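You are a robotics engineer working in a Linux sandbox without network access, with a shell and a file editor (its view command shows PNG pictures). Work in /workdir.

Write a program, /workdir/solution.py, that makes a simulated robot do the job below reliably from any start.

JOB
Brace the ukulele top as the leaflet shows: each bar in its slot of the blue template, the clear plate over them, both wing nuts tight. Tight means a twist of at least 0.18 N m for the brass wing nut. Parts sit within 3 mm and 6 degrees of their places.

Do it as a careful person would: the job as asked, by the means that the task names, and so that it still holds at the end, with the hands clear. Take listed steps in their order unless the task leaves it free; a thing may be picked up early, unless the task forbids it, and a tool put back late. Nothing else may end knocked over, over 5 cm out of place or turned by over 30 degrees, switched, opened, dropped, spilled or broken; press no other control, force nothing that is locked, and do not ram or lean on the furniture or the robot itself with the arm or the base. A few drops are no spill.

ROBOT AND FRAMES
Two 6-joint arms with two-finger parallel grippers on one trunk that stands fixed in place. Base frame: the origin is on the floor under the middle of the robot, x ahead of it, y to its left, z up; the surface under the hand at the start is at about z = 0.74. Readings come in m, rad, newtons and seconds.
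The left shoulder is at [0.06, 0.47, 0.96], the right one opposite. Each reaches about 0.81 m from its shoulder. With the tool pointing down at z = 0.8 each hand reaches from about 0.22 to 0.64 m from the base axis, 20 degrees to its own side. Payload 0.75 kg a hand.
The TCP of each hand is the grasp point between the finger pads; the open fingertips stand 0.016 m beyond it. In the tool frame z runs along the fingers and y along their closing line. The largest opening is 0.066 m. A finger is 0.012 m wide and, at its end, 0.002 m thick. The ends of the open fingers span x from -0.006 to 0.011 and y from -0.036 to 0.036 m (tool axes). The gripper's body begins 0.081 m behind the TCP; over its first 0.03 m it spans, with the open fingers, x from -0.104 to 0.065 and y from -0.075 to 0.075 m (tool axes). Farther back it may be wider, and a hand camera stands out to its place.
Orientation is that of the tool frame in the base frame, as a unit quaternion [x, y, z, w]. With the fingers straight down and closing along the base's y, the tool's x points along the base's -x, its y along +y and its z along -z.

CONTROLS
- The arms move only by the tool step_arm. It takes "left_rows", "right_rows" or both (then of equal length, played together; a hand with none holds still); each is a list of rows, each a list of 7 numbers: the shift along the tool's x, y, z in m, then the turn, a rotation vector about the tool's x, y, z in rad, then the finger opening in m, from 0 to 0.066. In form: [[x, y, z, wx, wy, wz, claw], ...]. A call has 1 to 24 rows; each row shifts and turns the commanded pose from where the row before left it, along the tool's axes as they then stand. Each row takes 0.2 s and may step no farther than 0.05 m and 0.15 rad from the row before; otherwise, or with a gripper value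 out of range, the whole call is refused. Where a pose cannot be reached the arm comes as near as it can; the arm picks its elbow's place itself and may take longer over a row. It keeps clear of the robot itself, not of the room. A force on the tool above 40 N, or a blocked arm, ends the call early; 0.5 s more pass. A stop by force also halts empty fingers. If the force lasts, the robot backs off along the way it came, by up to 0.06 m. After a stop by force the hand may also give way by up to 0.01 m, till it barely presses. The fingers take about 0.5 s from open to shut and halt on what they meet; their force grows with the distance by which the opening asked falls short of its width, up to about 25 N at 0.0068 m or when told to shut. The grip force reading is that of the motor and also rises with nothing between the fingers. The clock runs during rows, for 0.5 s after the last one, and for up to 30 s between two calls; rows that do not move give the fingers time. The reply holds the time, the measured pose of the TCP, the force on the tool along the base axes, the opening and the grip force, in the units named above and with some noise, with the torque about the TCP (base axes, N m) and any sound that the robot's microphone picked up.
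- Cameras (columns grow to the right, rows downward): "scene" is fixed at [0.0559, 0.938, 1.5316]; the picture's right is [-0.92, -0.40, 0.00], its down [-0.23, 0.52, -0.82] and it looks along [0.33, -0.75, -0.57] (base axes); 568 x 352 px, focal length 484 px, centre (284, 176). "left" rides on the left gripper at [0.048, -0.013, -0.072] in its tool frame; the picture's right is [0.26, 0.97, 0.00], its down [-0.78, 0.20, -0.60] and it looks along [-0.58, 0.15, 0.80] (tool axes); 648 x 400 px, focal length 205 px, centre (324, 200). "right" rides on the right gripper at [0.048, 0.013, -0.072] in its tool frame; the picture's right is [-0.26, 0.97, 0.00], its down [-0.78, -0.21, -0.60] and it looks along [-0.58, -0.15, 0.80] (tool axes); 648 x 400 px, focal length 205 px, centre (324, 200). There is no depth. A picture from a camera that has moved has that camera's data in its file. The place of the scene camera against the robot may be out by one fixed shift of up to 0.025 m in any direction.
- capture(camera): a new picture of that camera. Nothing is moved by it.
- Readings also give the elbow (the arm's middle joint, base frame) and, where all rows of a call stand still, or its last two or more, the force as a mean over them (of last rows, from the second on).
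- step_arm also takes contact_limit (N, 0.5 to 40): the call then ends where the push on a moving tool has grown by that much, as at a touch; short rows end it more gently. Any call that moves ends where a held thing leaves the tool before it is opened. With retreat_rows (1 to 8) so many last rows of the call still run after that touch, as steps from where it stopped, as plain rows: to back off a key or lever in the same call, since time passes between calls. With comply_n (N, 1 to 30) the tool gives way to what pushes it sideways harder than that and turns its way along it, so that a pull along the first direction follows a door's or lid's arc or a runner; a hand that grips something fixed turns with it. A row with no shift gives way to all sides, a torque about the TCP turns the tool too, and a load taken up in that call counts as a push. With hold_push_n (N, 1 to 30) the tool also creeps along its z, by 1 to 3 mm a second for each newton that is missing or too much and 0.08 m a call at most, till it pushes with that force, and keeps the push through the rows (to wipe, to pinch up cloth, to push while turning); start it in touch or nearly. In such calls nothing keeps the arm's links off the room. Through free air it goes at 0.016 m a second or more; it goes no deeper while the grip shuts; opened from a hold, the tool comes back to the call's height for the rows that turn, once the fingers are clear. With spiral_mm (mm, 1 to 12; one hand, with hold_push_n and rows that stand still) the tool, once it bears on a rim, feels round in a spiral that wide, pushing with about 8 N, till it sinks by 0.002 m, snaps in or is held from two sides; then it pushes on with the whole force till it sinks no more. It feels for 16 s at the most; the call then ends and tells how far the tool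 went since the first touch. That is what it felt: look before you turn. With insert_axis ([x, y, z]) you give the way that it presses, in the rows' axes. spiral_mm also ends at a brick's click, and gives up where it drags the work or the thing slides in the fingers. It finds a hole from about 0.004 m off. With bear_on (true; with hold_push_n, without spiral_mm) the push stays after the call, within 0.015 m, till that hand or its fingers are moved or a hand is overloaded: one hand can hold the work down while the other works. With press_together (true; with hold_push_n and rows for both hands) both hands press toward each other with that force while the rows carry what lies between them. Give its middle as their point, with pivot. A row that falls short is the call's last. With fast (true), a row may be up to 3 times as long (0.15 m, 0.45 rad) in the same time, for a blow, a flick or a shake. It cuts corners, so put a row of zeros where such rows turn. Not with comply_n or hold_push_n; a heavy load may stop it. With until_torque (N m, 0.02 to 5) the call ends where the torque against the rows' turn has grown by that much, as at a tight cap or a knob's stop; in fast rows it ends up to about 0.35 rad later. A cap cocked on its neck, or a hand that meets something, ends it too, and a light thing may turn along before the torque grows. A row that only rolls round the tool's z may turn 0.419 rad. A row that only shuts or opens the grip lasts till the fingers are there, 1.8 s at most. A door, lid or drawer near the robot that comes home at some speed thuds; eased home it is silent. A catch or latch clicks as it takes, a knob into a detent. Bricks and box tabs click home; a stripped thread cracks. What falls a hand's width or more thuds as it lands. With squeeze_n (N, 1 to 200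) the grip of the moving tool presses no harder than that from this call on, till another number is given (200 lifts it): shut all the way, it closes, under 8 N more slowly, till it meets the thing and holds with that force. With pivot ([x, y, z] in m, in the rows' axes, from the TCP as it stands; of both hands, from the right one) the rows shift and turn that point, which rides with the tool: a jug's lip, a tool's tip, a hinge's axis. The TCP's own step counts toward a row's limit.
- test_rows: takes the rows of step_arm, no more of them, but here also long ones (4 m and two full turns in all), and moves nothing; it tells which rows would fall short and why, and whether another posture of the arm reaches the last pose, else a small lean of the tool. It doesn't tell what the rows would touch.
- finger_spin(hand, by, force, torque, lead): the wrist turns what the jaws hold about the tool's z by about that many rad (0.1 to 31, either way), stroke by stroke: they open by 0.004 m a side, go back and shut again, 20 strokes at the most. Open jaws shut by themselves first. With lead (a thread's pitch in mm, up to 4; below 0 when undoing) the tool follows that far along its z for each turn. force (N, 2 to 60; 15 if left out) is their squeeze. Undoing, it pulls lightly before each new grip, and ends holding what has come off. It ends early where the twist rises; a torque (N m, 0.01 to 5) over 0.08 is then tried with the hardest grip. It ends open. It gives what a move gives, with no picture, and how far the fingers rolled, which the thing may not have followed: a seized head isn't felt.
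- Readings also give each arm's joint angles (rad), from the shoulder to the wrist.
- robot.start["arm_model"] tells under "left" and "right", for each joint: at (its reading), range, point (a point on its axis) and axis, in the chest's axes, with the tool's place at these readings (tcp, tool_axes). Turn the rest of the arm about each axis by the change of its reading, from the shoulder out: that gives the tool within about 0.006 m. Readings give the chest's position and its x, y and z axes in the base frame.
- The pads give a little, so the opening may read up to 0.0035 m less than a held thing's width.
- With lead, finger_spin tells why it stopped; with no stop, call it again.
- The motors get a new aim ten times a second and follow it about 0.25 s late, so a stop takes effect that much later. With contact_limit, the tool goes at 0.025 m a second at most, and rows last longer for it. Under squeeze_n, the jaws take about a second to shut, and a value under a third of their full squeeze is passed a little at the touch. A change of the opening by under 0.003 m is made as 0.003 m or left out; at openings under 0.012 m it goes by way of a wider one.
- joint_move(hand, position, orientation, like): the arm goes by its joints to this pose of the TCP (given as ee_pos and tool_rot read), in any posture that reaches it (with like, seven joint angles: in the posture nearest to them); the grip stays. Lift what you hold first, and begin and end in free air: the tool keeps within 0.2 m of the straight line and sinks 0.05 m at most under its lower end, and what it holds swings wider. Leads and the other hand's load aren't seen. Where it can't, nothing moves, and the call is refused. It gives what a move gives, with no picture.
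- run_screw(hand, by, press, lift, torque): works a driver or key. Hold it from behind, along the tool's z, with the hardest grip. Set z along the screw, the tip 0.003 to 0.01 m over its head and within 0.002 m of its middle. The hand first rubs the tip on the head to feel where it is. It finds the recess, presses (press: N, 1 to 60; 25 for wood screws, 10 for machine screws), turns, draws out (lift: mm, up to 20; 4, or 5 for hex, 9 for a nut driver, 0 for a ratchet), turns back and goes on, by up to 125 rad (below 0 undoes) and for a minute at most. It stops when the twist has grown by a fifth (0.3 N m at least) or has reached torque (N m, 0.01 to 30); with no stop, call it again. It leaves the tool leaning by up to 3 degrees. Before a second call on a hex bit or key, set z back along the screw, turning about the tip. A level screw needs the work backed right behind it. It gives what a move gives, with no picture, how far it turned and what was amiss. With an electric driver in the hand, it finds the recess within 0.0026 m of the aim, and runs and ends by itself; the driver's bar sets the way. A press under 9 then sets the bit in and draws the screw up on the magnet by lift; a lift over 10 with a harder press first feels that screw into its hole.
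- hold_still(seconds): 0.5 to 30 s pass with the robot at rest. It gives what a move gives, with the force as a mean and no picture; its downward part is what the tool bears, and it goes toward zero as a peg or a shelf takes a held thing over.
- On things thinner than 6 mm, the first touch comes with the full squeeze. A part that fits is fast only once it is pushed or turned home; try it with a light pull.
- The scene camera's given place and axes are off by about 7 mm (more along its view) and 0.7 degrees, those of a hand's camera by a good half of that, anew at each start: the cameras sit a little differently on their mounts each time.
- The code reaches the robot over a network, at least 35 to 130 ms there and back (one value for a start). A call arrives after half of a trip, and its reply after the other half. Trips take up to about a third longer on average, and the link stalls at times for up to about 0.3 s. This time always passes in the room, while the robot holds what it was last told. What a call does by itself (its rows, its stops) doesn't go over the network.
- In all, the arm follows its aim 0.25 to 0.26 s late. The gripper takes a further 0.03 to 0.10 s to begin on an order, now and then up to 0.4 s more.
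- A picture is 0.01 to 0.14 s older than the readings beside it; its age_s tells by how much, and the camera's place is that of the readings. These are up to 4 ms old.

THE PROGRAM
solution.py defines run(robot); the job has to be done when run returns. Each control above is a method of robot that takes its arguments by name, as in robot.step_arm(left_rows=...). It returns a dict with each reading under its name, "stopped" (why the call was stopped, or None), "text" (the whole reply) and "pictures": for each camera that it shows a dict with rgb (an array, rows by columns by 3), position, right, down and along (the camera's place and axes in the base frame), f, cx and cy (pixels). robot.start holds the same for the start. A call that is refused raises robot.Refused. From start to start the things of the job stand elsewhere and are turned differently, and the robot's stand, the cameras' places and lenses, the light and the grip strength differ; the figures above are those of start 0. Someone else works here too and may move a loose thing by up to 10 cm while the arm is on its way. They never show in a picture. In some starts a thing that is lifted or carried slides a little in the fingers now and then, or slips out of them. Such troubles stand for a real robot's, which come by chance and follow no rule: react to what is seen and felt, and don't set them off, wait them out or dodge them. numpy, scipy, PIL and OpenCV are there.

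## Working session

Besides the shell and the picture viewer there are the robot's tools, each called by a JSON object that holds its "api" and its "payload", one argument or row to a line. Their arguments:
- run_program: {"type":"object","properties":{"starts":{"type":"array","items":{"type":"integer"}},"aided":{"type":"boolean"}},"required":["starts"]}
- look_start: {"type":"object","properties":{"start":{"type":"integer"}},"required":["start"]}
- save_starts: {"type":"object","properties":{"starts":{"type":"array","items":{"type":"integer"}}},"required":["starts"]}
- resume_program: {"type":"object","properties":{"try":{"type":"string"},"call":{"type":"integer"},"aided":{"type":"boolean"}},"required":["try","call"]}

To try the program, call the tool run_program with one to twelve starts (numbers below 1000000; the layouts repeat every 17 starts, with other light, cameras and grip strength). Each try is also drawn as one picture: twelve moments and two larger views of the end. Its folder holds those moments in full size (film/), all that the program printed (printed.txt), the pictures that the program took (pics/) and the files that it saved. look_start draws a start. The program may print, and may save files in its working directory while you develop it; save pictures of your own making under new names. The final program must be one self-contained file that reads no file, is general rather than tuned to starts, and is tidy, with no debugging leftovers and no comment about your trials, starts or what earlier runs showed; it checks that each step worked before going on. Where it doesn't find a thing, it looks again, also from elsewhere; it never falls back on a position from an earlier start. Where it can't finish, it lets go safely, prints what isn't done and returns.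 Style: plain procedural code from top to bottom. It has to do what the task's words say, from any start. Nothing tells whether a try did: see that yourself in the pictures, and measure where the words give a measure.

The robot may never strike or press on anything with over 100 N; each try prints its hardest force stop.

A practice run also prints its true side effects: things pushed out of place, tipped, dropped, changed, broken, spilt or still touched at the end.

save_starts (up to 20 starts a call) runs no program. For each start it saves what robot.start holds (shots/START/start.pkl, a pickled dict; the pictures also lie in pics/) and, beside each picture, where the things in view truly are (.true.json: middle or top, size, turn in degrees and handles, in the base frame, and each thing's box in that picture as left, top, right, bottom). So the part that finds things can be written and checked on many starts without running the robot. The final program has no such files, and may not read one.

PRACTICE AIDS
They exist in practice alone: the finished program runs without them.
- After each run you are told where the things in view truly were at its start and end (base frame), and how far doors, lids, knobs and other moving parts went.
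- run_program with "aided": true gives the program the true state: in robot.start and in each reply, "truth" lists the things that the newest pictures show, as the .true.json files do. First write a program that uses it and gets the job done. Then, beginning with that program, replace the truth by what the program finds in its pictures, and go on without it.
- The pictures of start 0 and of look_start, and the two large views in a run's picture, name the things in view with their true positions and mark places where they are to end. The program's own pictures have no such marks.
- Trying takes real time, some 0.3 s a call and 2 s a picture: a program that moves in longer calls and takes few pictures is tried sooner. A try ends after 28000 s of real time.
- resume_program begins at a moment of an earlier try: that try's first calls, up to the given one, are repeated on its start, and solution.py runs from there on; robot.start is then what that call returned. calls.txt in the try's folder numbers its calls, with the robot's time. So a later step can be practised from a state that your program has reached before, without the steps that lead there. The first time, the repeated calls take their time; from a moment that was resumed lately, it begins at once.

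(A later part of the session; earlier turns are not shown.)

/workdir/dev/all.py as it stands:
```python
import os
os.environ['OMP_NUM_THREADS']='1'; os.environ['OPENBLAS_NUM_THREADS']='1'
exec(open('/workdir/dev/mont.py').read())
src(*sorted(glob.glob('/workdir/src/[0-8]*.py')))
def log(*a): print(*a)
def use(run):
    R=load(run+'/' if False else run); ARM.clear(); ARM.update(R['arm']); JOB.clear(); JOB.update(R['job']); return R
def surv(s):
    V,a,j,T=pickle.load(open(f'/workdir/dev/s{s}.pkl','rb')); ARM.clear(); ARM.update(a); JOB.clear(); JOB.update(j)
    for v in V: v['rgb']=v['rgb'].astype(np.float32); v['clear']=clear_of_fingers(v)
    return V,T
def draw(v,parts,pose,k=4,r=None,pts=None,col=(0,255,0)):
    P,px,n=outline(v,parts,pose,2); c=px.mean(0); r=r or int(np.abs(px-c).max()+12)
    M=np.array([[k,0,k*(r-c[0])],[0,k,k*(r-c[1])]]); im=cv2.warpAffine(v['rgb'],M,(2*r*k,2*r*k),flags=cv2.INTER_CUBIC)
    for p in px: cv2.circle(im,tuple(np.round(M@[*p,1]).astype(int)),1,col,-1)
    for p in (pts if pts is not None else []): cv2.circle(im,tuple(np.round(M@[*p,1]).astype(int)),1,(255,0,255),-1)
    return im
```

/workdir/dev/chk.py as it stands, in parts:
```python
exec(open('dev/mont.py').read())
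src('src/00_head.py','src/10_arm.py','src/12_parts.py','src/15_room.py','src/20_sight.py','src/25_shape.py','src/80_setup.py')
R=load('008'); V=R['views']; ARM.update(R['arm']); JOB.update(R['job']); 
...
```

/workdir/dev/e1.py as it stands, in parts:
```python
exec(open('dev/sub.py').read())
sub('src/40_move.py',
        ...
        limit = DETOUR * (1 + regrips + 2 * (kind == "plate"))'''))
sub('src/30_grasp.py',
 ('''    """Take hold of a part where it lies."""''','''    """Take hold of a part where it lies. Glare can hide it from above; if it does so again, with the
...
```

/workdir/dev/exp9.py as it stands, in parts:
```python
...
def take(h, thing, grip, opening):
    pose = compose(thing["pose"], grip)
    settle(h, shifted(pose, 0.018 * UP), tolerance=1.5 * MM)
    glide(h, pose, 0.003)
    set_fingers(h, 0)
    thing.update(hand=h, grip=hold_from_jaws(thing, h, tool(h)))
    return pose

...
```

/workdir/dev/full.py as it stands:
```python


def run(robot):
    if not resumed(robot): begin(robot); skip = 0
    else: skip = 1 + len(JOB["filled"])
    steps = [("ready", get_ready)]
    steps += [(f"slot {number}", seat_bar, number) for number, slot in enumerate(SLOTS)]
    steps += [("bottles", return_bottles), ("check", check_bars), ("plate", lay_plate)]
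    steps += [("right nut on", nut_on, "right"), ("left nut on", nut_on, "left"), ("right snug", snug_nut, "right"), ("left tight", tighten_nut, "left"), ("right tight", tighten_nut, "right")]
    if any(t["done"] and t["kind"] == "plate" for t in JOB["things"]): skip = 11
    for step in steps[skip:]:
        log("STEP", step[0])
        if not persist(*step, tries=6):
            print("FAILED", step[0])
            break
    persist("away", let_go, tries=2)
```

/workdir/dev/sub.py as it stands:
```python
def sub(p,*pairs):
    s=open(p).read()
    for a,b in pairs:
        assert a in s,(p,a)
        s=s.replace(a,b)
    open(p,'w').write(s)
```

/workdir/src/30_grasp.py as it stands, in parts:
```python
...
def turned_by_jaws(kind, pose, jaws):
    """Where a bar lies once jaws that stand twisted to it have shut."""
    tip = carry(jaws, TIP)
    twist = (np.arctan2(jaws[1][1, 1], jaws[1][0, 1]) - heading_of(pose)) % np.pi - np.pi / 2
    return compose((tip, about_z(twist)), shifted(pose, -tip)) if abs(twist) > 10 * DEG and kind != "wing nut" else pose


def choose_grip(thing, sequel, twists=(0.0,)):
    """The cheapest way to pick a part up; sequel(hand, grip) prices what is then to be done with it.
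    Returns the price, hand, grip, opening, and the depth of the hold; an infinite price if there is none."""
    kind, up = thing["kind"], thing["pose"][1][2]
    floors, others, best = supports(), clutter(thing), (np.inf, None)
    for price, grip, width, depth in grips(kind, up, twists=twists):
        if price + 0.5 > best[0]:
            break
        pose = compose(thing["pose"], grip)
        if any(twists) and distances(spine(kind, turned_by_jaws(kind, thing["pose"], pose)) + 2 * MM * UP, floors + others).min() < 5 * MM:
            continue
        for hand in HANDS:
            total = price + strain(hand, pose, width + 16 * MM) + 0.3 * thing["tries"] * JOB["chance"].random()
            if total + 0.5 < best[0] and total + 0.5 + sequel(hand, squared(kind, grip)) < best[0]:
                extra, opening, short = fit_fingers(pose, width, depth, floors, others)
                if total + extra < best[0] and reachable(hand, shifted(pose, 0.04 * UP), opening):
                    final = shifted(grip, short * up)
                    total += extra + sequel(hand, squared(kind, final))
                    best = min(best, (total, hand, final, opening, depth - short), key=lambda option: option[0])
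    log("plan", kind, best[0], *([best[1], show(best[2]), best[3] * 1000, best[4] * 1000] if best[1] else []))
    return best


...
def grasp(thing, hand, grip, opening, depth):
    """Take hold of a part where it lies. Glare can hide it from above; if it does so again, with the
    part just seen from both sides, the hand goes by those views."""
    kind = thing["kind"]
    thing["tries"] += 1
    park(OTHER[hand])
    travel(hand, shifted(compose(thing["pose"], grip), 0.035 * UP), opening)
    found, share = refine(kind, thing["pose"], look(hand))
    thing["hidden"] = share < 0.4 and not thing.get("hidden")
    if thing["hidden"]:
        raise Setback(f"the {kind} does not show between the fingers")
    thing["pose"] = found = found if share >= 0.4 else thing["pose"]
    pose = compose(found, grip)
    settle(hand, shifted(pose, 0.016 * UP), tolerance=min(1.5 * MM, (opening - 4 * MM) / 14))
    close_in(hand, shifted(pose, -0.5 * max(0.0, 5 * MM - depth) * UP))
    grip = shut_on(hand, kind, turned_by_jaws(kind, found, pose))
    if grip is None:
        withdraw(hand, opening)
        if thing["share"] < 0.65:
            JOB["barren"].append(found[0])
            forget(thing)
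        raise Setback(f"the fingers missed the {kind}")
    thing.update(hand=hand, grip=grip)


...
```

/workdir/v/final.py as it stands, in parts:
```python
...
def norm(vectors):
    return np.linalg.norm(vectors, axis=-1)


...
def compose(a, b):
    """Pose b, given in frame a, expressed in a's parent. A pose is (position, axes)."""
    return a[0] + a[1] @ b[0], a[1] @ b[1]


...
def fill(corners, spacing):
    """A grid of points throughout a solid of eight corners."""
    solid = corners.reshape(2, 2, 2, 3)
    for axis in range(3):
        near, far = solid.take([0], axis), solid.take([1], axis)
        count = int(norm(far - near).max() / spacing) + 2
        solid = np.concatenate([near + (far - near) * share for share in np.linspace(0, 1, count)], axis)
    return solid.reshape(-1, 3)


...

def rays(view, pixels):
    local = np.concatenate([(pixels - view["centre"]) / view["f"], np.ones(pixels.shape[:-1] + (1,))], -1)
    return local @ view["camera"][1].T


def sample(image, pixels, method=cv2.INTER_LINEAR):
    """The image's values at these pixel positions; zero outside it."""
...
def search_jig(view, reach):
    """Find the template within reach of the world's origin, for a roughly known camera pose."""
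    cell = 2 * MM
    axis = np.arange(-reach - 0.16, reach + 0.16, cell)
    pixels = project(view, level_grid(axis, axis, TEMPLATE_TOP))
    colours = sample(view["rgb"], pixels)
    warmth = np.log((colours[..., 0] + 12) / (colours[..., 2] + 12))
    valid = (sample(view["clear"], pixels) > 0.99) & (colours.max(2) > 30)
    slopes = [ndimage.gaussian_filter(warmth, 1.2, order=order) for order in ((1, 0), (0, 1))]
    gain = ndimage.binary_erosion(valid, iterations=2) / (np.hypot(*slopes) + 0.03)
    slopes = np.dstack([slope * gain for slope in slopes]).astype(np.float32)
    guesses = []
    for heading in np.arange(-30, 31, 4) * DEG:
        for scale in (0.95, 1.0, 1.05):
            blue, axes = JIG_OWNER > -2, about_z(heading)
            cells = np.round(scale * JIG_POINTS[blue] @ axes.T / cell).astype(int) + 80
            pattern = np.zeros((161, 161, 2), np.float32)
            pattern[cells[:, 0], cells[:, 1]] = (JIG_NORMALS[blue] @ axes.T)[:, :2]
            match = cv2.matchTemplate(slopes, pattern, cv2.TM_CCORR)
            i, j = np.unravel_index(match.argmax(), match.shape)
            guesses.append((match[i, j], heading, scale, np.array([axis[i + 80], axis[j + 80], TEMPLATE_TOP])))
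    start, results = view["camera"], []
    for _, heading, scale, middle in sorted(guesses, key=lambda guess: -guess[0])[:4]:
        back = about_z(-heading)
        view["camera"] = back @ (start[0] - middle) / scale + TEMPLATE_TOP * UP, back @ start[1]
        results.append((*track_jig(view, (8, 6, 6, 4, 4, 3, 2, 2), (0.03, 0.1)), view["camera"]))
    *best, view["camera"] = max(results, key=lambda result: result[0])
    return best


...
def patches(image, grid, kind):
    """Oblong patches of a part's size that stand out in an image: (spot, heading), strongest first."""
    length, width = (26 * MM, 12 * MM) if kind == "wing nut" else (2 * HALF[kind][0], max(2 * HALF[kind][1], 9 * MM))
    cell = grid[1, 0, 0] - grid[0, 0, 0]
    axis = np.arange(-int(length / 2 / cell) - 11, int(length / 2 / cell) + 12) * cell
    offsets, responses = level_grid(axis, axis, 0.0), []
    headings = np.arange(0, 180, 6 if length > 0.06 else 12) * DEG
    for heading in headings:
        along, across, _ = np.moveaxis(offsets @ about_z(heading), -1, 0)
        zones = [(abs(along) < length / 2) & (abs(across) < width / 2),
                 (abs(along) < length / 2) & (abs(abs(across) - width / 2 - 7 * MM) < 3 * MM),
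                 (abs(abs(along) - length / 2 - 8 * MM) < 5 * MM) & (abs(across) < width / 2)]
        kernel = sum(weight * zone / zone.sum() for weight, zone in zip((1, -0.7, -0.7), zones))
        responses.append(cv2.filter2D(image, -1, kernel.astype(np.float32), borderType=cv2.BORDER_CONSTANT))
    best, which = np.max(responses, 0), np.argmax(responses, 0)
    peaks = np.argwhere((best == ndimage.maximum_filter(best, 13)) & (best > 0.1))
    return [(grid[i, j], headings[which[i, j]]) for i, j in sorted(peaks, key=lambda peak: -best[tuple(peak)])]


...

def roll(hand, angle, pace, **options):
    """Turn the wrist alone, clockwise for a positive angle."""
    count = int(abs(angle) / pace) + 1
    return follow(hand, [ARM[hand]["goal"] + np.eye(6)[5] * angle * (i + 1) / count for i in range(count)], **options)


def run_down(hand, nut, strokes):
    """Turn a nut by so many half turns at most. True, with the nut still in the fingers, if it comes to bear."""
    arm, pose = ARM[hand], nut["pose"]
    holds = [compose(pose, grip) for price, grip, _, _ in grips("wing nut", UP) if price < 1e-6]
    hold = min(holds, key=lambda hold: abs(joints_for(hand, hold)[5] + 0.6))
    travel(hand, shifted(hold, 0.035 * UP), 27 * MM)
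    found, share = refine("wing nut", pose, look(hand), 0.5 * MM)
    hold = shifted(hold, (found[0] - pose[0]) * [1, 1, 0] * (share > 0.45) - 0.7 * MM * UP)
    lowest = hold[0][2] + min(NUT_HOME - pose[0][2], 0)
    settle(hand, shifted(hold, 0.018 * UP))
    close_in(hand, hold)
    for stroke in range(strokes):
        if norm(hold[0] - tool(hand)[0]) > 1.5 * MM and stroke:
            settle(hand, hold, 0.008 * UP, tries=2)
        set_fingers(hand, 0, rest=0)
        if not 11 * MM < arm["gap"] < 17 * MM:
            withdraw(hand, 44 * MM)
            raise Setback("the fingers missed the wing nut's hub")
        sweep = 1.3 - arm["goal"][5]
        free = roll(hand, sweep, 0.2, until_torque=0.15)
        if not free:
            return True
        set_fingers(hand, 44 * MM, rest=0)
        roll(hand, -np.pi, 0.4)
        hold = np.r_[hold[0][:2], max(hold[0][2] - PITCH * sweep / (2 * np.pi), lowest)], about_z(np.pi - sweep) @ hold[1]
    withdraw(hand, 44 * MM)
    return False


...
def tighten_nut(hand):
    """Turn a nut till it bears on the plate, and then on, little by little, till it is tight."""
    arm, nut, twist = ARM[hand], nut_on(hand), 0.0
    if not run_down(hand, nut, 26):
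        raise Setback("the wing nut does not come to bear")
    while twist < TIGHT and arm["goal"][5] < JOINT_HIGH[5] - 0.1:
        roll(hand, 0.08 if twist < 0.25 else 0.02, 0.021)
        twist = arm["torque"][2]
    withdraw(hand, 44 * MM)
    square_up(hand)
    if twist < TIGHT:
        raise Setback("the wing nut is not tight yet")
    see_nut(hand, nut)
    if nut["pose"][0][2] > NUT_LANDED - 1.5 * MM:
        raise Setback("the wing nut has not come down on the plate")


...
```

```bash
cd /workdir; grep -n "rays(" src/*.py | head; cat > dev/e2.py <<'E'
exec(open('dev/sub.py').read())
sub('src/50_job.py',('def roll(hand','def roll_wrist(hand'),('free = roll(hand','free = roll_wrist(hand'),('        roll(hand, -np.pi','        roll_wrist(hand, -np.pi'),('        roll(hand, 0.08','        roll_wrist(hand, 0.08'))
sub('src/12_parts.py',('''    solid = corners.reshape(2, 2, 2, 3)
    for axis in range(3):
        near, far = solid.take([0], axis), solid.take([1], axis)
        count = int(norm(far - near).max() / spacing) + 2
        solid = np.concatenate([near + (far - near) * share for share in np.linspace(0, 1, count)], axis)
    return solid.reshape(-1, 3)''','''    grid = corners.reshape(2, 2, 2, 3)
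    for axis in range(3):
        near, far = grid.take([0], axis), grid.take([1], axis)
        count = int(norm(far - near).max() / spacing) + 2
        grid = np.concatenate([near + (far - near) * share for share in np.linspace(0, 1, count)], axis)
    return grid.reshape(-1, 3)'''))
sub('src/20_sight.py',('    guesses = []\n','    matches = []\n'),('guesses.append((match','matches.append((match'),('sorted(guesses, key=lambda guess: -guess[0])','sorted(matches, key=lambda found: -found[0])'),
 ('''def rays(view, pixels):
    local = np.concatenate([(pixels - view["centre"]) / view["f"], np.ones(pixels.shape[:-1] + (1,))], -1)
    return local @ view["camera"][1].T


''',''))
sub('src/27_find.py',('key=lambda peak: -best[tuple(peak)]','key=lambda index: -best[tuple(index)]'))
sub('src/30_grasp.py',('''    thing["pose"] = found = found if share >= 0.4 else thing["pose"]
    pose = compose(found, grip)
''','''    if share >= 0.4:
        thing["pose"] = found
    pose = compose(thing["pose"], grip)
'''),('turned_by_jaws(kind, found, pose))','turned_by_jaws(kind, thing["pose"], pose))'),('JOB["barren"].append(found[0])','JOB["barren"].append(thing["pose"][0])'))
E
python3 dev/e2.py; python3 dev/final.py; grep -n "rays(" dev/*.py | cut -c1-80 | head -5; ./build.sh dev/full.py
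```

```text
src/20_sight.py:58:def rays(view, pixels):
unused top {'run'}
unused in shove {'grip'}
UNDEFINED in persist {'tries'}
/workdir/v/final.py 2180 lines; longest 160
dev/e2.py:15: ('''def rays(view, pixels):
2307 solution.py
```

{"api": "run_program", "payload": {
  "starts": [68,76,79,80,83,84,71,74,69,77,70,75],
  "aided": true
}}

```text
start 68: the program ran to its end; ended at 1627 s after 774 calls; force stops 0; side effects: none; picture: runs/026_start68/film.png
truly, at the start (base frame, m): long cross bar middle [0.618, 0.173, 0.753], turned -90.0 degrees; short cross bar middle [0.573, 0.173, 0.753], turned -90.0 degrees; long brace middle [0.52, 0.203, 0.753], turned 81.0 degrees; long brace middle [0.483, 0.173, 0.753], turned -90.0 degrees; long brace middle [0.438, 0.173, 0.753], turned -90.0 degrees; short brace middle [0.393, 0.173, 0.753], turned -90.0 degrees; short brace middle [0.316, 0.182, 0.753], turned 59.0 degrees; clear clamping plate middle [0.588, -0.065, 0.76], turned -90.0 degrees; brass wing nut middle [0.341, -0.271, 0.755], turned -61.0 degrees; brass wing nut middle [0.612, -0.258, 0.755], turned 76.0 degrees; fret wax bottle middle [0.383, 0.275, 0.766], turned -90.0 degrees; bracing jig middle [0.413, -0.065, 0.777], turned -90.0 degrees; fretboard oil bottle middle [0.458, 0.275, 0.78], turned -90.0 degrees; string cleaner bottle middle [0.528, 0.275, 0.782], turned -90.0 degrees; green job board middle [0.473, -0.035, 0.743], turned -90.0 degrees; guitar polish bottle middle [0.603, 0.275, 0.79], turned -90.0 degrees
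truly, at the end (base frame, m): long cross bar middle [0.412, -0.156, 0.776], turned -1.0 degrees; short cross bar middle [0.413, -0.082, 0.776], turned 180.0 degrees; long brace middle [0.444, -0.022, 0.776], turned -101.0 degrees; long brace middle [0.382, -0.021, 0.776], turned -81.0 degrees; long brace middle [0.413, -0.021, 0.776], turned -91.0 degrees; short brace middle [0.441, 0.041, 0.776], turned -21.0 degrees; short brace middle [0.388, 0.041, 0.776], turned 19.0 degrees; clear clamping plate middle [0.412, -0.063, 0.795], turned -91.0 degrees; brass wing nut middle [0.415, 0.081, 0.798], turned -126.0 degrees; brass wing nut middle [0.411, -0.211, 0.799], turned 112.0 degrees; wooden care kit middle [0.448, -0.45, 0.755], turned -90.0 degrees; fret wax bottle middle [0.383, 0.275, 0.766], turned -90.0 degrees; fretboard oil bottle middle [0.458, 0.275, 0.78], turned -90.0 degrees; string cleaner bottle middle [0.528, 0.275, 0.782], turned -90.0 degrees
slot 1: the short cross bar is not where it was seen

start 76: the program ran to its end; ended at 1671 s after 817 calls; force stops 0; side effects: none; picture: runs/026_start76/film.png
truly, at the start (base frame, m): long cross bar middle [0.568, 0.173, 0.753], turned -90.0 degrees; short cross bar middle [0.523, 0.173, 0.753], turned -90.0 degrees; long brace middle [0.494, 0.158, 0.753], turned 87.0 degrees; long brace middle [0.442, 0.188, 0.753], turned 79.0 degrees; long brace middle [0.388, 0.173, 0.753], turned -90.0 degrees; short brace middle [0.284, 0.223, 0.753], turned -163.0 degrees; short brace middle [0.343, 0.175, 0.753], turned 162.0 degrees; clear clamping plate middle [0.538, -0.065, 0.76], turned -90.0 degrees; brass wing nut middle [0.374, -0.275, 0.755], turned -136.0 degrees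; brass wing nut middle [0.272, -0.315, 0.75], turned 68.0 degrees; fretboard oil bottle middle [0.408, 0.275, 0.78], turned -90.0 degrees; fret wax bottle middle [0.333, 0.275, 0.766], turned -90.0 degrees; string cleaner bottle middle [0.478, 0.275, 0.782], turned -90.0 degrees; guitar polish bottle middle [0.553, 0.275, 0.79], turned -90.0 degrees; bracing jig middle [0.363, -0.065, 0.777], turned -90.0 degrees; green job board middle [0.423, -0.035, 0.743], turned -90.0 degrees
truly, at the end (base frame, m): long cross bar middle [0.363, -0.155, 0.776], turned -3.0 degrees; short cross bar middle [0.368, -0.082, 0.776], turned -3.0 degrees; long brace middle [0.37, -0.021, 0.776], turned 87.0 degrees; long brace middle [0.401, -0.023, 0.776], turned 77.0 degrees; short brace middle [0.346, 0.043, 0.776], turned 17.0 degrees; short brace middle [0.4, 0.041, 0.776], turned -22.0 degrees; clear clamping plate middle [0.369, -0.063, 0.795], turned -93.0 degrees; brass wing nut middle [0.361, -0.21, 0.799], turned -10.0 degrees; brass wing nut middle [0.375, 0.082, 0.798], turned 56.0 degrees; black foam pad middle [0.474, 0.521, 0.851]; fret wax bottle middle [0.333, 0.275, 0.766], turned -90.0 degrees; wooden care kit middle [0.398, -0.45, 0.755], turned -90.0 degrees; fretboard oil bottle middle [0.408, 0.275, 0.78], turned -90.0 degrees; string cleaner bottle middle [0.478, 0.275, 0.782], turned -90.0 degrees; guitar polish bottle middle [0.553, 0.275, 0.79], turned -90.0 degrees
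left tight: the left arm stopped: out of reach
left tight: the left arm stopped: out of reach
left tight: the left arm stopped: out of reach
left tight: the left arm stopped: out of reach
left tight: the left arm stopped: out of reach
left tight: the left arm stopped: out of reach
FAILED left tight

start 79: the program ran to its end; ended at 1035 s after 434 calls; force stops 0; side effects: ck polish was pushed out of place; br bar6 is still touched; picture: runs/026_start79/film.png
truly, at the start (base frame, m): long cross bar middle [0.665, 0.292, 0.744], turned -179.0 degrees; short cross bar middle [0.623, 0.223, 0.753], turned -90.0 degrees; long brace middle [0.578, 0.223, 0.753], turned -90.0 degrees; long brace middle [0.533, 0.223, 0.753], turned -90.0 degrees; long brace middle [0.495, 0.246, 0.753], turned 96.0 degrees; short brace middle [0.436, 0.214, 0.753], turned -139.0 degrees; short brace middle [0.357, 0.283, 0.753], turned -160.0 degrees; clear clamping plate middle [0.638, -0.015, 0.76], turned -90.0 degrees; brass wing nut middle [0.494, -0.232, 0.755], turned -160.0 degrees; brass wing nut middle [0.594, -0.243, 0.755], turned -155.0 degrees; fret wax bottle middle [0.433, 0.325, 0.766], turned -90.0 degrees; fretboard oil bottle middle [0.508, 0.325, 0.78], turned -90.0 degrees; bracing jig middle [0.463, -0.015, 0.777], turned -90.0 degrees; string cleaner bottle middle [0.578, 0.325, 0.782], turned -90.0 degrees; green job board middle [0.523, 0.015, 0.743], turned -90.0 degrees; guitar polish bottle middle [0.653, 0.325, 0.79], turned -90.0 degrees
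truly, at the end (base frame, m): long cross bar middle [0.463, -0.107, 0.776], turned -180.0 degrees; short cross bar middle [0.462, -0.034, 0.776], turned 0.0 degrees; long brace middle [0.464, 0.028, 0.776], turned -90.0 degrees; long brace middle [0.493, 0.027, 0.776], turned -100.0 degrees; long brace middle [0.433, 0.027, 0.776], turned 100.0 degrees; short brace middle [0.489, 0.09, 0.776], turned -20.0 degrees; short brace middle [0.356, 0.284, 0.8], turned -160.0 degrees; clear clamping plate middle [0.638, -0.015, 0.76], turned -90.0 degrees; brass wing nut middle [0.494, -0.232, 0.755], turned -160.0 degrees; brass wing nut middle [0.594, -0.243, 0.755], turned -155.0 degrees; guitar polish bottle middle [0.363, 0.37, 0.79], turned -90.0 degrees; fret wax bottle middle [0.433, 0.325, 0.766], turned -90.0 degrees; fretboard oil bottle middle [0.508, 0.325, 0.78], turned -90.0 degrees; string cleaner bottle middle [0.578, 0.325, 0.782], turned -90.0 degrees; bracing jig middle [0.463, -0.015, 0.777], turned -90.0 degrees; green job board middle [0.523, 0.015, 0.743], turned -90.0 degrees
slot 6: the other hand missed the short brace
slot 6: the other hand missed the short brace
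slot 6: the other hand missed the short brace
slot 6: the other hand missed the short brace
slot 6: the other hand missed the short brace
slot 6: the other hand missed the short brace
FAILED slot 6
away: the left arm stopped: out of reach
away: there is no place to put the short brace down

start 80: the program ran to its end; ended at 1336 s after 696 calls; force stops 0; side effects: none; picture: runs/026_start80/film.png
truly, at the start (base frame, m): long cross bar middle [0.568, 0.323, 0.753], turned -90.0 degrees; short cross bar middle [0.523, 0.323, 0.753], turned -90.0 degrees; long brace middle [0.488, 0.305, 0.753], turned 76.0 degrees; long brace middle [0.433, 0.323, 0.753], turned -90.0 degrees; long brace middle [0.288, 0.317, 0.753], turned 75.0 degrees; short brace middle [0.367, 0.321, 0.753], turned -168.0 degrees; short brace middle [0.411, 0.34, 0.753], turned -92.0 degrees; clear clamping plate middle [0.538, 0.085, 0.76], turned -90.0 degrees; brass wing nut middle [0.516, -0.153, 0.755], turned -4.0 degrees; brass wing nut middle [0.408, -0.13, 0.755], turned 28.0 degrees; bracing jig middle [0.363, 0.085, 0.777], turned -90.0 degrees; fretboard oil bottle middle [0.408, 0.425, 0.78], turned -90.0 degrees; fret wax bottle middle [0.333, 0.425, 0.766], turned -90.0 degrees; green job board middle [0.423, 0.115, 0.743], turned -90.0 degrees; string cleaner bottle middle [0.478, 0.425, 0.782], turned -90.0 degrees; guitar polish bottle middle [0.553, 0.425, 0.79], turned -90.0 degrees
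truly, at the end (base frame, m): long cross bar middle [0.36, -0.005, 0.776], turned -1.0 degrees; short cross bar middle [0.361, 0.069, 0.776], turned 180.0 degrees; long brace middle [0.363, 0.131, 0.776], turned -91.0 degrees; long brace middle [0.331, 0.13, 0.776], turned -80.0 degrees; long brace middle [0.394, 0.129, 0.776], turned -101.0 degrees; short brace middle [0.389, 0.193, 0.776], turned 159.0 degrees; short brace middle [0.335, 0.192, 0.776], turned 20.0 degrees; clear clamping plate middle [0.361, 0.087, 0.795], turned -91.0 degrees; brass wing nut middle [0.36, -0.06, 0.799], turned -165.0 degrees; brass wing nut middle [0.363, 0.232, 0.799], turned -39.0 degrees; fret wax bottle middle [0.333, 0.425, 0.766], turned -90.0 degrees; fretboard oil bottle middle [0.408, 0.425, 0.78], turned -90.0 degrees; string cleaner bottle middle [0.478, 0.425, 0.782], turned -90.0 degrees; wooden care kit middle [0.398, -0.3, 0.755], turned -90.0 degrees; black foam pad middle [0.474, 0.671, 0.851]; guitar polish bottle middle [0.553, 0.425, 0.79], turned -90.0 degrees

start 83: the program ran to its end; ended at 1407 s after 678 calls; force stops 0; side effects: none; picture: runs/026_start83/film.png
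truly, at the start (base frame, m): long cross bar middle [0.618, 0.223, 0.753], turned -90.0 degrees; short cross bar middle [0.573, 0.223, 0.753], turned -90.0 degrees; long brace middle [0.528, 0.223, 0.753], turned -90.0 degrees; long brace middle [0.483, 0.223, 0.753], turned -90.0 degrees; long brace middle [0.438, 0.223, 0.753], turned -90.0 degrees; short brace middle [0.393, 0.223, 0.753], turned -90.0 degrees; short brace middle [0.323, 0.3, 0.75], turned -76.0 degrees; clear clamping plate middle [0.588, -0.015, 0.76], turned -90.0 degrees; brass wing nut middle [0.326, -0.235, 0.755], turned -76.0 degrees; brass wing nut middle [0.412, -0.233, 0.755], turned -131.0 degrees; fretboard oil bottle middle [0.458, 0.325, 0.78], turned -90.0 degrees; string cleaner bottle middle [0.528, 0.325, 0.782], turned -90.0 degrees; fret wax bottle middle [0.383, 0.325, 0.766], turned -90.0 degrees; guitar polish bottle middle [0.603, 0.325, 0.79], turned -90.0 degrees; bracing jig middle [0.413, -0.015, 0.777], turned -90.0 degrees; black foam pad middle [0.524, 0.571, 0.851]
truly, at the end (base frame, m): long cross bar middle [0.414, -0.106, 0.776], turned 180.0 degrees; short cross bar middle [0.413, -0.032, 0.776], turned -179.0 degrees; long brace middle [0.413, 0.029, 0.776], turned -90.0 degrees; long brace middle [0.382, 0.029, 0.776], turned -80.0 degrees; long brace middle [0.444, 0.028, 0.776], turned 80.0 degrees; short brace middle [0.44, 0.091, 0.776], turned -20.0 degrees; short brace middle [0.386, 0.092, 0.776], turned -160.0 degrees; clear clamping plate middle [0.413, -0.013, 0.795], turned -90.0 degrees; brass wing nut middle [0.414, 0.132, 0.798], turned -167.0 degrees; brass wing nut middle [0.413, -0.16, 0.799], turned -58.0 degrees; wooden care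 kit middle [0.448, -0.4, 0.755], turned -90.0 degrees; string cleaner bottle middle [0.528, 0.325, 0.782], turned -90.0 degrees; guitar polish bottle middle [0.603, 0.325, 0.79], turned -90.0 degrees

start 84: the program ran to its end; ended at 1730 s after 854 calls; force stops 0; side effects: none; picture: runs/026_start84/film.png
truly, at the start (base frame, m): long cross bar middle [0.668, 0.323, 0.753], turned -90.0 degrees; short cross bar middle [0.623, 0.323, 0.753], turned -90.0 degrees; long brace middle [0.578, 0.323, 0.753], turned -90.0 degrees; long brace middle [0.556, 0.346, 0.753], turned -92.0 degrees; long brace middle [0.488, 0.323, 0.753], turned -90.0 degrees; short brace middle [0.389, 0.366, 0.753], turned 134.0 degrees; short brace middle [0.351, 0.325, 0.752], turned 166.0 degrees; clear clamping plate middle [0.638, 0.085, 0.76], turned -90.0 degrees; brass wing nut middle [0.602, -0.169, 0.747], turned -176.0 degrees; brass wing nut middle [0.384, -0.149, 0.755], turned -73.0 degrees; fret wax bottle middle [0.433, 0.425, 0.766], turned -90.0 degrees; fretboard oil bottle middle [0.508, 0.425, 0.78], turned -90.0 degrees; bracing jig middle [0.463, 0.085, 0.777], turned -90.0 degrees; string cleaner bottle middle [0.578, 0.425, 0.782], turned -90.0 degrees; green job board middle [0.523, 0.115, 0.743], turned -90.0 degrees; guitar polish bottle middle [0.653, 0.425, 0.79], turned -90.0 degrees
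truly, at the end (base frame, m): long cross bar middle [0.461, -0.004, 0.776], turned 178.0 degrees; short cross bar middle [0.463, 0.069, 0.776], turned -2.0 degrees; long brace middle [0.434, 0.132, 0.776], turned -81.0 degrees; long brace middle [0.465, 0.131, 0.776], turned -91.0 degrees; long brace middle [0.496, 0.129, 0.776], turned -102.0 degrees; short brace middle [0.44, 0.194, 0.776], turned 19.0 degrees; short brace middle [0.493, 0.193, 0.776], turned 158.0 degrees; clear clamping plate middle [0.464, 0.089, 0.795], turned -92.0 degrees; brass wing nut middle [0.468, 0.234, 0.798], turned -31.0 degrees; brass wing nut middle [0.46, -0.058, 0.799], turned -26.0 degrees; fret wax bottle middle [0.433, 0.425, 0.766], turned -90.0 degrees; fretboard oil bottle middle [0.508, 0.425, 0.78], turned -90.0 degrees; wooden care kit middle [0.498, -0.3, 0.755], turned -90.0 degrees; string cleaner bottle middle [0.578, 0.425, 0.782], turned -90.0 degrees; black foam pad middle [0.574, 0.671, 0.851]
slot 0: the long cross bar did not drop into its slot
slot 2: the long brace does not show between the fingers
slot 2: the long brace is not where it was seen

start 71: the program ran to its end; ended at 1510 s after 762 calls; force stops 0; side effects: none; picture: runs/026_start71/film.png
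truly, at the start (base frame, m): long cross bar middle [0.477, 0.391, 0.753], turned -118.0 degrees; short cross bar middle [0.205, 0.449, 0.751], turned -95.0 degrees; long brace middle [0.428, 0.373, 0.753], turned -90.0 degrees; long brace middle [0.383, 0.373, 0.753], turned -90.0 degrees; long brace middle [0.338, 0.373, 0.753], turned -90.0 degrees; short brace middle [0.222, 0.323, 0.753], turned 179.0 degrees; short brace middle [0.308, 0.371, 0.753], turned 89.0 degrees; clear clamping plate middle [0.488, 0.135, 0.76], turned -90.0 degrees; brass wing nut middle [0.466, -0.06, 0.755], turned -11.0 degrees; brass wing nut middle [0.313, -0.085, 0.755], turned -93.0 degrees; bracing jig middle [0.313, 0.135, 0.777], turned -90.0 degrees; green job board middle [0.373, 0.165, 0.743], turned -90.0 degrees; fretboard oil bottle middle [0.358, 0.475, 0.78], turned -90.0 degrees; fret wax bottle middle [0.283, 0.475, 0.766], turned -90.0 degrees; string cleaner bottle middle [0.428, 0.475, 0.782], turned -90.0 degrees; guitar polish bottle middle [0.503, 0.475, 0.79], turned -90.0 degrees
truly, at the end (base frame, m): long cross bar middle [0.309, 0.044, 0.776], turned -2.0 degrees; short cross bar middle [0.31, 0.118, 0.776], turned -2.0 degrees; long brace middle [0.312, 0.18, 0.776], turned -91.0 degrees; long brace middle [0.281, 0.18, 0.776], turned -81.0 degrees; long brace middle [0.343, 0.177, 0.776], turned -101.0 degrees; short brace middle [0.286, 0.242, 0.776], turned -162.0 degrees; short brace middle [0.34, 0.24, 0.776], turned 158.0 degrees; clear clamping plate middle [0.311, 0.134, 0.796], turned 88.0 degrees; brass wing nut middle [0.307, -0.011, 0.799], turned 168.0 degrees; brass wing nut middle [0.315, 0.281, 0.799], turned 103.0 degrees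; fret wax bottle middle [0.283, 0.475, 0.766], turned -90.0 degrees; fretboard oil bottle middle [0.358, 0.475, 0.78], turned -90.0 degrees; string cleaner bottle middle [0.428, 0.475, 0.782], turned -90.0 degrees; guitar polish bottle middle [0.503, 0.475, 0.79], turned -90.0 degrees; wooden care kit middle [0.348, -0.25, 0.755], turned -90.0 degrees; black foam pad middle [0.424, 0.721, 0.851]
slot 1: the left arm stopped: out of reach
slot 1: the left arm stopped: out of reach

start 74: the program ran to its end; ended at 925 s after 362 calls; force stops 0; side effects: none; picture: runs/026_start74/film.png
truly, at the start (base frame, m): long cross bar middle [0.518, 0.273, 0.753], turned -90.0 degrees; short cross bar middle [0.473, 0.273, 0.753], turned -90.0 degrees; long brace middle [0.456, 0.34, 0.747], turned 180.0 degrees; long brace middle [0.383, 0.273, 0.753], turned -90.0 degrees; long brace middle [0.295, 0.317, 0.753], turned 173.0 degrees; short brace middle [0.221, 0.249, 0.753], turned -108.0 degrees; short brace middle [0.442, 0.233, 0.753], turned -86.0 degrees; clear clamping plate middle [0.488, 0.035, 0.76], turned -90.0 degrees; brass wing nut middle [0.299, -0.226, 0.746], turned -176.0 degrees; brass wing nut middle [0.246, -0.188, 0.755], turned 54.0 degrees; bracing jig middle [0.313, 0.035, 0.777], turned -90.0 degrees; green job board middle [0.373, 0.065, 0.743], turned -90.0 degrees; black foam pad middle [0.424, 0.621, 0.851]; string cleaner bottle middle [0.428, 0.375, 0.782], turned -90.0 degrees; fretboard oil bottle middle [0.358, 0.375, 0.78], turned -90.0 degrees; guitar polish bottle middle [0.503, 0.375, 0.79], turned -90.0 degrees
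truly, at the end (base frame, m): long cross bar middle [0.313, -0.057, 0.776], turned 0.0 degrees; short cross bar middle [0.314, 0.017, 0.776], turned -179.0 degrees; long brace middle [0.283, 0.079, 0.776], turned -80.0 degrees; long brace middle [0.344, 0.079, 0.776], turned -100.0 degrees; long brace middle [0.313, 0.079, 0.776], turned 90.0 degrees; short brace middle [0.221, 0.249, 0.753], turned -108.0 degrees; short brace middle [0.442, 0.233, 0.753], turned -86.0 degrees; clear clamping plate middle [0.461, -0.049, 0.76], turned -90.0 degrees; brass wing nut middle [0.299, -0.226, 0.746], turned -176.0 degrees; brass wing nut middle [0.246, -0.188, 0.755], turned 54.0 degrees; fret wax bottle middle [0.283, 0.375, 0.766], turned -90.0 degrees; fretboard oil bottle middle [0.358, 0.375, 0.78], turned -90.0 degrees; string cleaner bottle middle [0.427, 0.375, 0.782], turned -89.0 degrees; wooden care kit middle [0.348, -0.35, 0.755], turned -90.0 degrees; guitar polish bottle middle [0.503, 0.376, 0.79], turned -90.0 degrees; purple polishing cloth middle [0.595, -0.322, 0.761], its own corners [[0.528, -0.346, 0.741], [0.615, -0.417, 0.742], [0.663, -0.33, 0.764], [0.527, -0.26, 0.741]], 18% lying open
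slot 4: the fingers missed the long brace
slot 5: the left arm stopped: out of reach
slot 5: the left arm stopped: out of reach
slot 5: the left arm stopped: out of reach
slot 5: the left arm stopped: out of reach
slot 5: the left arm stopped: out of reach
slot 5: the left arm stopped: out of reach
FAILED slot 5

start 69: the program ran to its end; ended at 1552 s after 773 calls; force stops 0; side effects: none; picture: runs/026_start69/film.png
truly, at the start (base frame, m): long cross bar middle [0.668, 0.223, 0.753], turned -90.0 degrees; short cross bar middle [0.623, 0.223, 0.753], turned -90.0 degrees; long brace middle [0.578, 0.223, 0.753], turned -90.0 degrees; long brace middle [0.533, 0.223, 0.753], turned -90.0 degrees; long brace middle [0.467, 0.199, 0.753], turned 180.0 degrees; short brace middle [0.435, 0.258, 0.753], turned 9.0 degrees; short brace middle [0.361, 0.283, 0.753], turned -136.0 degrees; clear clamping plate middle [0.638, -0.015, 0.76], turned -90.0 degrees; brass wing nut middle [0.587, -0.278, 0.746], turned -24.0 degrees; brass wing nut middle [0.389, -0.248, 0.755], turned 15.0 degrees; bracing jig middle [0.463, -0.015, 0.777], turned -90.0 degrees; green job board middle [0.523, 0.015, 0.743], turned -90.0 degrees; fret wax bottle middle [0.433, 0.325, 0.766], turned -90.0 degrees; fretboard oil bottle middle [0.508, 0.325, 0.78], turned -90.0 degrees; string cleaner bottle middle [0.578, 0.325, 0.782], turned -90.0 degrees; guitar polish bottle middle [0.653, 0.325, 0.79], turned -90.0 degrees
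truly, at the end (base frame, m): long cross bar middle [0.466, -0.106, 0.776], turned -179.0 degrees; short cross bar middle [0.464, -0.033, 0.776], turned -179.0 degrees; long brace middle [0.463, 0.028, 0.776], turned -89.0 degrees; long brace middle [0.432, 0.028, 0.776], turned -79.0 degrees; long brace middle [0.495, 0.028, 0.776], turned 81.0 degrees; short brace middle [0.49, 0.092, 0.776], turned -19.0 degrees; short brace middle [0.435, 0.09, 0.776], turned 21.0 degrees; clear clamping plate middle [0.463, -0.014, 0.795], turned -89.0 degrees; brass wing nut middle [0.462, 0.131, 0.798], turned -110.0 degrees; brass wing nut middle [0.466, -0.161, 0.799], turned 140.0 degrees; fret wax bottle middle [0.433, 0.325, 0.766], turned -90.0 degrees; fretboard oil bottle middle [0.508, 0.325, 0.78], turned -90.0 degrees; black foam pad middle [0.574, 0.571, 0.851]; wooden care kit middle [0.498, -0.4, 0.755], turned -90.0 degrees; string cleaner bottle middle [0.578, 0.325, 0.782], turned -90.0 degrees; guitar polish bottle middle [0.653, 0.325, 0.79], turned -90.0 degrees

start 77: the program ran to its end; ended at 1387 s after 677 calls; force stops 0; side effects: none; picture: runs/026_start77/film.png
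truly, at the start (base frame, m): long cross bar middle [0.668, 0.323, 0.753], turned -90.0 degrees; short cross bar middle [0.623, 0.323, 0.753], turned -90.0 degrees; long brace middle [0.578, 0.323, 0.753], turned -90.0 degrees; long brace middle [0.533, 0.323, 0.753], turned -90.0 degrees; long brace middle [0.471, 0.339, 0.753], turned 89.0 degrees; short brace middle [0.342, 0.367, 0.75], turned 52.0 degrees; short brace middle [0.339, 0.283, 0.746], turned -92.0 degrees; clear clamping plate middle [0.638, 0.085, 0.76], turned -90.0 degrees; brass wing nut middle [0.639, -0.174, 0.746], turned 180.0 degrees; brass wing nut middle [0.431, -0.144, 0.755], turned 136.0 degrees; bracing jig middle [0.463, 0.085, 0.777], turned -90.0 degrees; fret wax bottle middle [0.433, 0.425, 0.766], turned -90.0 degrees; fretboard oil bottle middle [0.508, 0.425, 0.78], turned -90.0 degrees; green job board middle [0.523, 0.115, 0.743], turned -90.0 degrees; string cleaner bottle middle [0.578, 0.425, 0.782], turned -90.0 degrees; guitar polish bottle middle [0.653, 0.425, 0.79], turned -90.0 degrees
truly, at the end (base frame, m): long cross bar middle [0.461, -0.006, 0.776], turned 179.0 degrees; short cross bar middle [0.461, 0.068, 0.776], turned 0.0 degrees; long brace middle [0.462, 0.129, 0.776], turned 90.0 degrees; long brace middle [0.431, 0.129, 0.776], turned 100.0 degrees; long brace middle [0.493, 0.128, 0.776], turned -100.0 degrees; short brace middle [0.435, 0.191, 0.776], turned 20.0 degrees; short brace middle [0.489, 0.192, 0.776], turned 160.0 degrees; clear clamping plate middle [0.461, 0.087, 0.795], turned -90.0 degrees; brass wing nut middle [0.463, 0.232, 0.798], turned 138.0 degrees; brass wing nut middle [0.461, -0.06, 0.799], turned 155.0 degrees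; fret wax bottle middle [0.433, 0.425, 0.766], turned -90.0 degrees; fretboard oil bottle middle [0.508, 0.425, 0.78], turned -90.0 degrees; wooden care kit middle [0.498, -0.3, 0.755], turned -90.0 degrees; string cleaner bottle middle [0.578, 0.425, 0.782], turned -90.0 degrees; black foam pad middle [0.574, 0.671, 0.851]

start 70: the program ran to its end; ended at 1610 s after 760 calls; force stops 0; side effects: none; picture: runs/026_start70/film.png
truly, at the start (base frame, m): long cross bar middle [0.454, 0.329, 0.753], turned -89.0 degrees; short cross bar middle [0.63, 0.304, 0.753], turned 83.0 degrees; long brace middle [0.555, 0.361, 0.753], turned -179.0 degrees; long brace middle [0.569, 0.397, 0.743], turned -4.0 degrees; long brace middle [0.488, 0.323, 0.753], turned -90.0 degrees; short brace middle [0.365, 0.376, 0.753], turned -54.0 degrees; short brace middle [0.403, 0.342, 0.753], turned 85.0 degrees; clear clamping plate middle [0.638, 0.085, 0.76], turned -90.0 degrees; brass wing nut middle [0.64, -0.134, 0.755], turned 95.0 degrees; brass wing nut middle [0.412, -0.13, 0.755], turned -48.0 degrees; bracing jig middle [0.463, 0.085, 0.777], turned -90.0 degrees; green job board middle [0.523, 0.115, 0.743], turned -90.0 degrees; fret wax bottle middle [0.433, 0.425, 0.766], turned -90.0 degrees; fretboard oil bottle middle [0.508, 0.425, 0.78], turned -90.0 degrees; string cleaner bottle middle [0.578, 0.425, 0.782], turned -90.0 degrees; wooden care kit middle [0.498, -0.3, 0.755], turned -90.0 degrees
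truly, at the end (base frame, m): long cross bar middle [0.46, -0.007, 0.776], turned -180.0 degrees; short cross bar middle [0.459, 0.067, 0.776], turned -180.0 degrees; long brace middle [0.49, 0.128, 0.776], turned 80.0 degrees; long brace middle [0.428, 0.129, 0.776], turned -80.0 degrees; long brace middle [0.459, 0.129, 0.776], turned 90.0 degrees; short brace middle [0.432, 0.191, 0.776], turned -160.0 degrees; short brace middle [0.485, 0.192, 0.776], turned 160.0 degrees; clear clamping plate middle [0.459, 0.087, 0.795], turned -89.0 degrees; brass wing nut middle [0.459, 0.231, 0.798], turned 0.0 degrees; brass wing nut middle [0.46, -0.061, 0.799], turned 122.0 degrees; fret wax bottle middle [0.433, 0.425, 0.766], turned -90.0 degrees; fretboard oil bottle middle [0.508, 0.425, 0.78], turned -90.0 degrees; string cleaner bottle middle [0.578, 0.425, 0.782], turned -90.0 degrees; wooden care kit middle [0.498, -0.3, 0.755], turned -90.0 degrees; guitar polish bottle middle [0.653, 0.425, 0.79], turned -90.0 degrees
slot 4: the long brace did not drop into its slot

start 75: the program ran to its end; ended at 1596 s after 772 calls; force stops 0; side effects: none; picture: runs/026_start75/film.png
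truly, at the start (base frame, m): long cross bar middle [0.618, 0.223, 0.753], turned -90.0 degrees; short cross bar middle [0.409, 0.223, 0.753], turned 162.0 degrees; long brace middle [0.528, 0.223, 0.753], turned -90.0 degrees; long brace middle [0.474, 0.234, 0.753], turned 88.0 degrees; long brace middle [0.281, 0.237, 0.746], turned 105.0 degrees; short brace middle [0.379, 0.17, 0.753], turned 11.0 degrees; short brace middle [0.411, 0.263, 0.753], turned -173.0 degrees; clear clamping plate middle [0.588, -0.015, 0.76], turned -90.0 degrees; brass wing nut middle [0.427, -0.214, 0.755], turned 43.0 degrees; brass wing nut middle [0.582, -0.247, 0.755], turned -74.0 degrees; bracing jig middle [0.413, -0.015, 0.777], turned -90.0 degrees; green job board middle [0.473, 0.015, 0.743], turned -90.0 degrees; fret wax bottle middle [0.383, 0.325, 0.766], turned -90.0 degrees; fretboard oil bottle middle [0.458, 0.325, 0.78], turned -90.0 degrees; string cleaner bottle middle [0.528, 0.325, 0.782], turned -90.0 degrees; guitar polish bottle middle [0.603, 0.325, 0.79], turned -90.0 degrees
truly, at the end (base frame, m): long cross bar middle [0.408, -0.107, 0.776], turned 179.0 degrees; short cross bar middle [0.41, -0.033, 0.776], turned -1.0 degrees; long brace middle [0.41, 0.029, 0.776], turned -91.0 degrees; long brace middle [0.441, 0.027, 0.776], turned 79.0 degrees; long brace middle [0.379, 0.029, 0.776], turned 99.0 degrees; short brace middle [0.384, 0.092, 0.776], turned 19.0 degrees; short brace middle [0.438, 0.09, 0.776], turned 159.0 degrees; clear clamping plate middle [0.41, -0.014, 0.795], turned -90.0 degrees; brass wing nut middle [0.408, -0.161, 0.799], turned -50.0 degrees; brass wing nut middle [0.412, 0.131, 0.798], turned 149.0 degrees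; fret wax bottle middle [0.383, 0.325, 0.766], turned -90.0 degrees; black foam pad middle [0.524, 0.571, 0.851]; wooden care kit middle [0.448, -0.4, 0.755], turned -90.0 degrees; fretboard oil bottle middle [0.458, 0.325, 0.78], turned -90.0 degrees; string cleaner bottle middle [0.528, 0.325, 0.782], turned -90.0 degrees; guitar polish bottle middle [0.603, 0.325, 0.79], turned -90.0 degrees
slot 1: the short cross bar is not where it was seen
```

```bash
cd /workdir
F='calib|candidate|stops so far| down |twist'
grep -v -E "$F" runs/026_start76/log.txt | sed -n '/STEP left tight/,$p' | cut -c1-330 | head -40; cat dev/t56.py
```

```text
[573 1231s] STEP left tight
[575 1239s]   detour 9 0.0 (-69.6,497.7,260.0 y177.7 p-0.0 r-180.0) (20.1,119.5,107.3 y125.5 p17.2 r180.0) [43.   27.14]
[579 1248s] nut seen 0.859 (-0.4,146.3,65.0 y90.3 p0.5 r-0.6) (0,146,64 y-90 T0)
[579 1248s] MARK nut on
[581 1251s] refine wing nut (-0.5,146.1,64.8 y90.1 p0.2 r-0.1) 0.795 [-0.34  0.38 -0.15] (0,146,64 y-90 T0)
[587 1262s]   stroke 0 True 13.6 [ 0.57  0.48 -0.11] [0.05 0.16 0.08]
[592 1272s]   stroke 1 True 13.6 [-0.91 -0.55 -1.67] [-0.21 -0.08  0.06]
[598 1284s]   stroke 2 True 13.6 [-1.17 -1.19 -1.06] [-0.15  0.01  0.1 ]
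[603 1294s]   stroke 3 True 13.6 [-0.62 -0.22 -1.51] [-0.24 -0.2   0.07]
[608 1306s]   stroke 4 True 13.6 [-0.14  0.02  0.27] [0.06 0.09 0.05]
[614 1318s]   stroke 5 True 13.6 [ 0.75  1.23 -1.68] [0.19 0.24 0.04]
[620 1330s]   stroke 6 True 13.6 [-0.58  0.38 -3.21] [-0.08 -0.07  0.08]
[626 1343s]   stroke 7 True 13.6 [-2.88 -0.58 -2.99] [-0.1  -0.27 -0.01]
[632 1356s]   stroke 8 True 13.6 [ 0.3  -0.36  0.38] [-0.11  0.02  0.09]
[637 1368s]   stroke 9 True 13.6 [ 0.38  0.04 -0.78] [0.06 0.07 0.  ]
[643 1382s]   stroke 10 True 13.6 [ 0.92  0.36 -1.31] [0.   0.   0.04]
[648 1393s]   stroke 11 True 12.9 [-0.35 -0.71 -2.44] [-0.07  0.05  0.02]
[654 1406s]   stroke 12 True 12.9 [-0.3  -0.05 -0.82] [-0.01  0.04  0.06]
[659 1415s] STOPPED step_arm stopped in row 6 (left hand): the torque grew by the amount asked; the commanded pose is now the measured one
[659 1415s] TEXT step_arm stopped in row 6 (left hand): the torque grew by the amount asked; the commanded pose is now the measured one
[659 1415s]   stroke 13 False 12.9 [ 0.06  0.06 -1.32] [-0.18 -0.09 -0.11]
[659 1415s] MARK nut bears
[685 1438s] TEXT step_arm left hand out of reach, approached as far as the arm can: row 1 (row 1: the arm can't take that pose from this posture; short by 0.0 m and 0.052 rad)
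[685 1438s] SETBACK left tight the left arm stopped: out of reach
[689 1446s]   detour 9 0.0 (-69.6,497.7,260.0 y177.7 p-0.0 r-180.0) (19.7,119.1,108.2 y125.5 p17.2 r180.0) [43.   27.92]
[694 1457s] nut seen 0.854 (0.5,146.3,58.4 y-3.7 p0.3 r0.9) (6,147,58 y175 T0)
[694 1457s] MARK nut on
[696 1460s] refine wing nut (6.2,146.8,58.0 y-4.6 p0.0 r-0.2) 0.765 [-0.21  0.7  -0.43] (6,147,58 y175 T0)
[704 1476s]   stroke 0 True 12.9 [-0.68  0.69 -3.32] [-0.14 -0.11  0.1 ]
[709 1484s] STOPPED step_arm stopped in row 3 (left hand): the torque grew by the amount asked; the commanded pose is now the measured one
[709 1484s] TEXT step_arm stopped in row 3 (left hand): the torque grew by the amount asked; the commanded pose is now the measured one
[709 1484s]   stroke 1 False 12.9 [-0.53  0.65 -1.09] [0.1  0.17 0.01]
[709 1484s] MARK nut bears
[712 1488s] TEXT step_arm left hand out of reach, approached as far as the arm can: row 1 (row 1: the arm can't take that pose from this posture; short by 0.0 m and 0.07 rad)
[712 1488s] SETBACK left tight the left arm stopped: out of reach
[716 1496s]   detour 9 0.0 (-69.6,497.7,260.0 y177.7 p-0.0 r-180.0) (35.2,129.6,101.7 y149.0 p17.2 r180.0) [43.   22.72]
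[721 1506s] nut seen 0.864 (0.1,146.5,58.5 y78.4 p1.1 r0.2) (7,148,58 y76 T0)
[721 1506s] MARK nut on
[723 1509s] refine wing nut (7.0,145.8,58.5 y74.6 p-0.3 r-0.6) 0.53 [ 0.07 -1.79 -0.  ] (7,148,58 y76 T0)
[727 1516s]   stroke 0 True 12.9 [-1.66 -0.62 -1.98] [-0.1  -0.13  0.16]
exec(open('/workdir/dev/all.py').read())
np.set_printoptions(precision=2,suppress=True,linewidth=200)
import re
for run,n in [a.split(':') for a in sys.argv[1:]]:
    R=use(run); o=R['origin']; n=int(n)
    name,k,d=R['calls'][n-1]; hand='left' if 'left_rows' in k else 'right'
    prev=[c[2] for c in R['calls'][:n-1] if hand+'_tool_rot' in c[2]][-1]
    pose=(np.array(prev[hand+'_ee_pos']),Rotation.from_quat(prev[hand+'_tool_rot']).as_matrix())
    bad=int(re.search(r'row (\d+)',d['text'].split('out of reach')[1]).group(1))
    print(run,n,hand,len(k[hand+'_rows']),'bad',bad,'start q',inverse(hand,pose))
    for i,row in enumerate(k[hand+'_rows']):
        pose=(pose[0]+pose[1]@row[:3],pose[1]@turn(row[3:6])); q=inverse(hand,pose)
        if abs(i+1-bad)<=1 or i==len(k[hand+'_rows'])-1:
            P=carry(pose,hand_points(row[6])[0])
            print('  ',i+1,(pose[0]*1000).round(),pose[1][:,2],pose[1][:,0],q,'room',round(body_room(hand,q,row[6])*1000),'op',round(row[6]*1000),'minx',(P[P[:,0].argmin()]*1000).round())
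```

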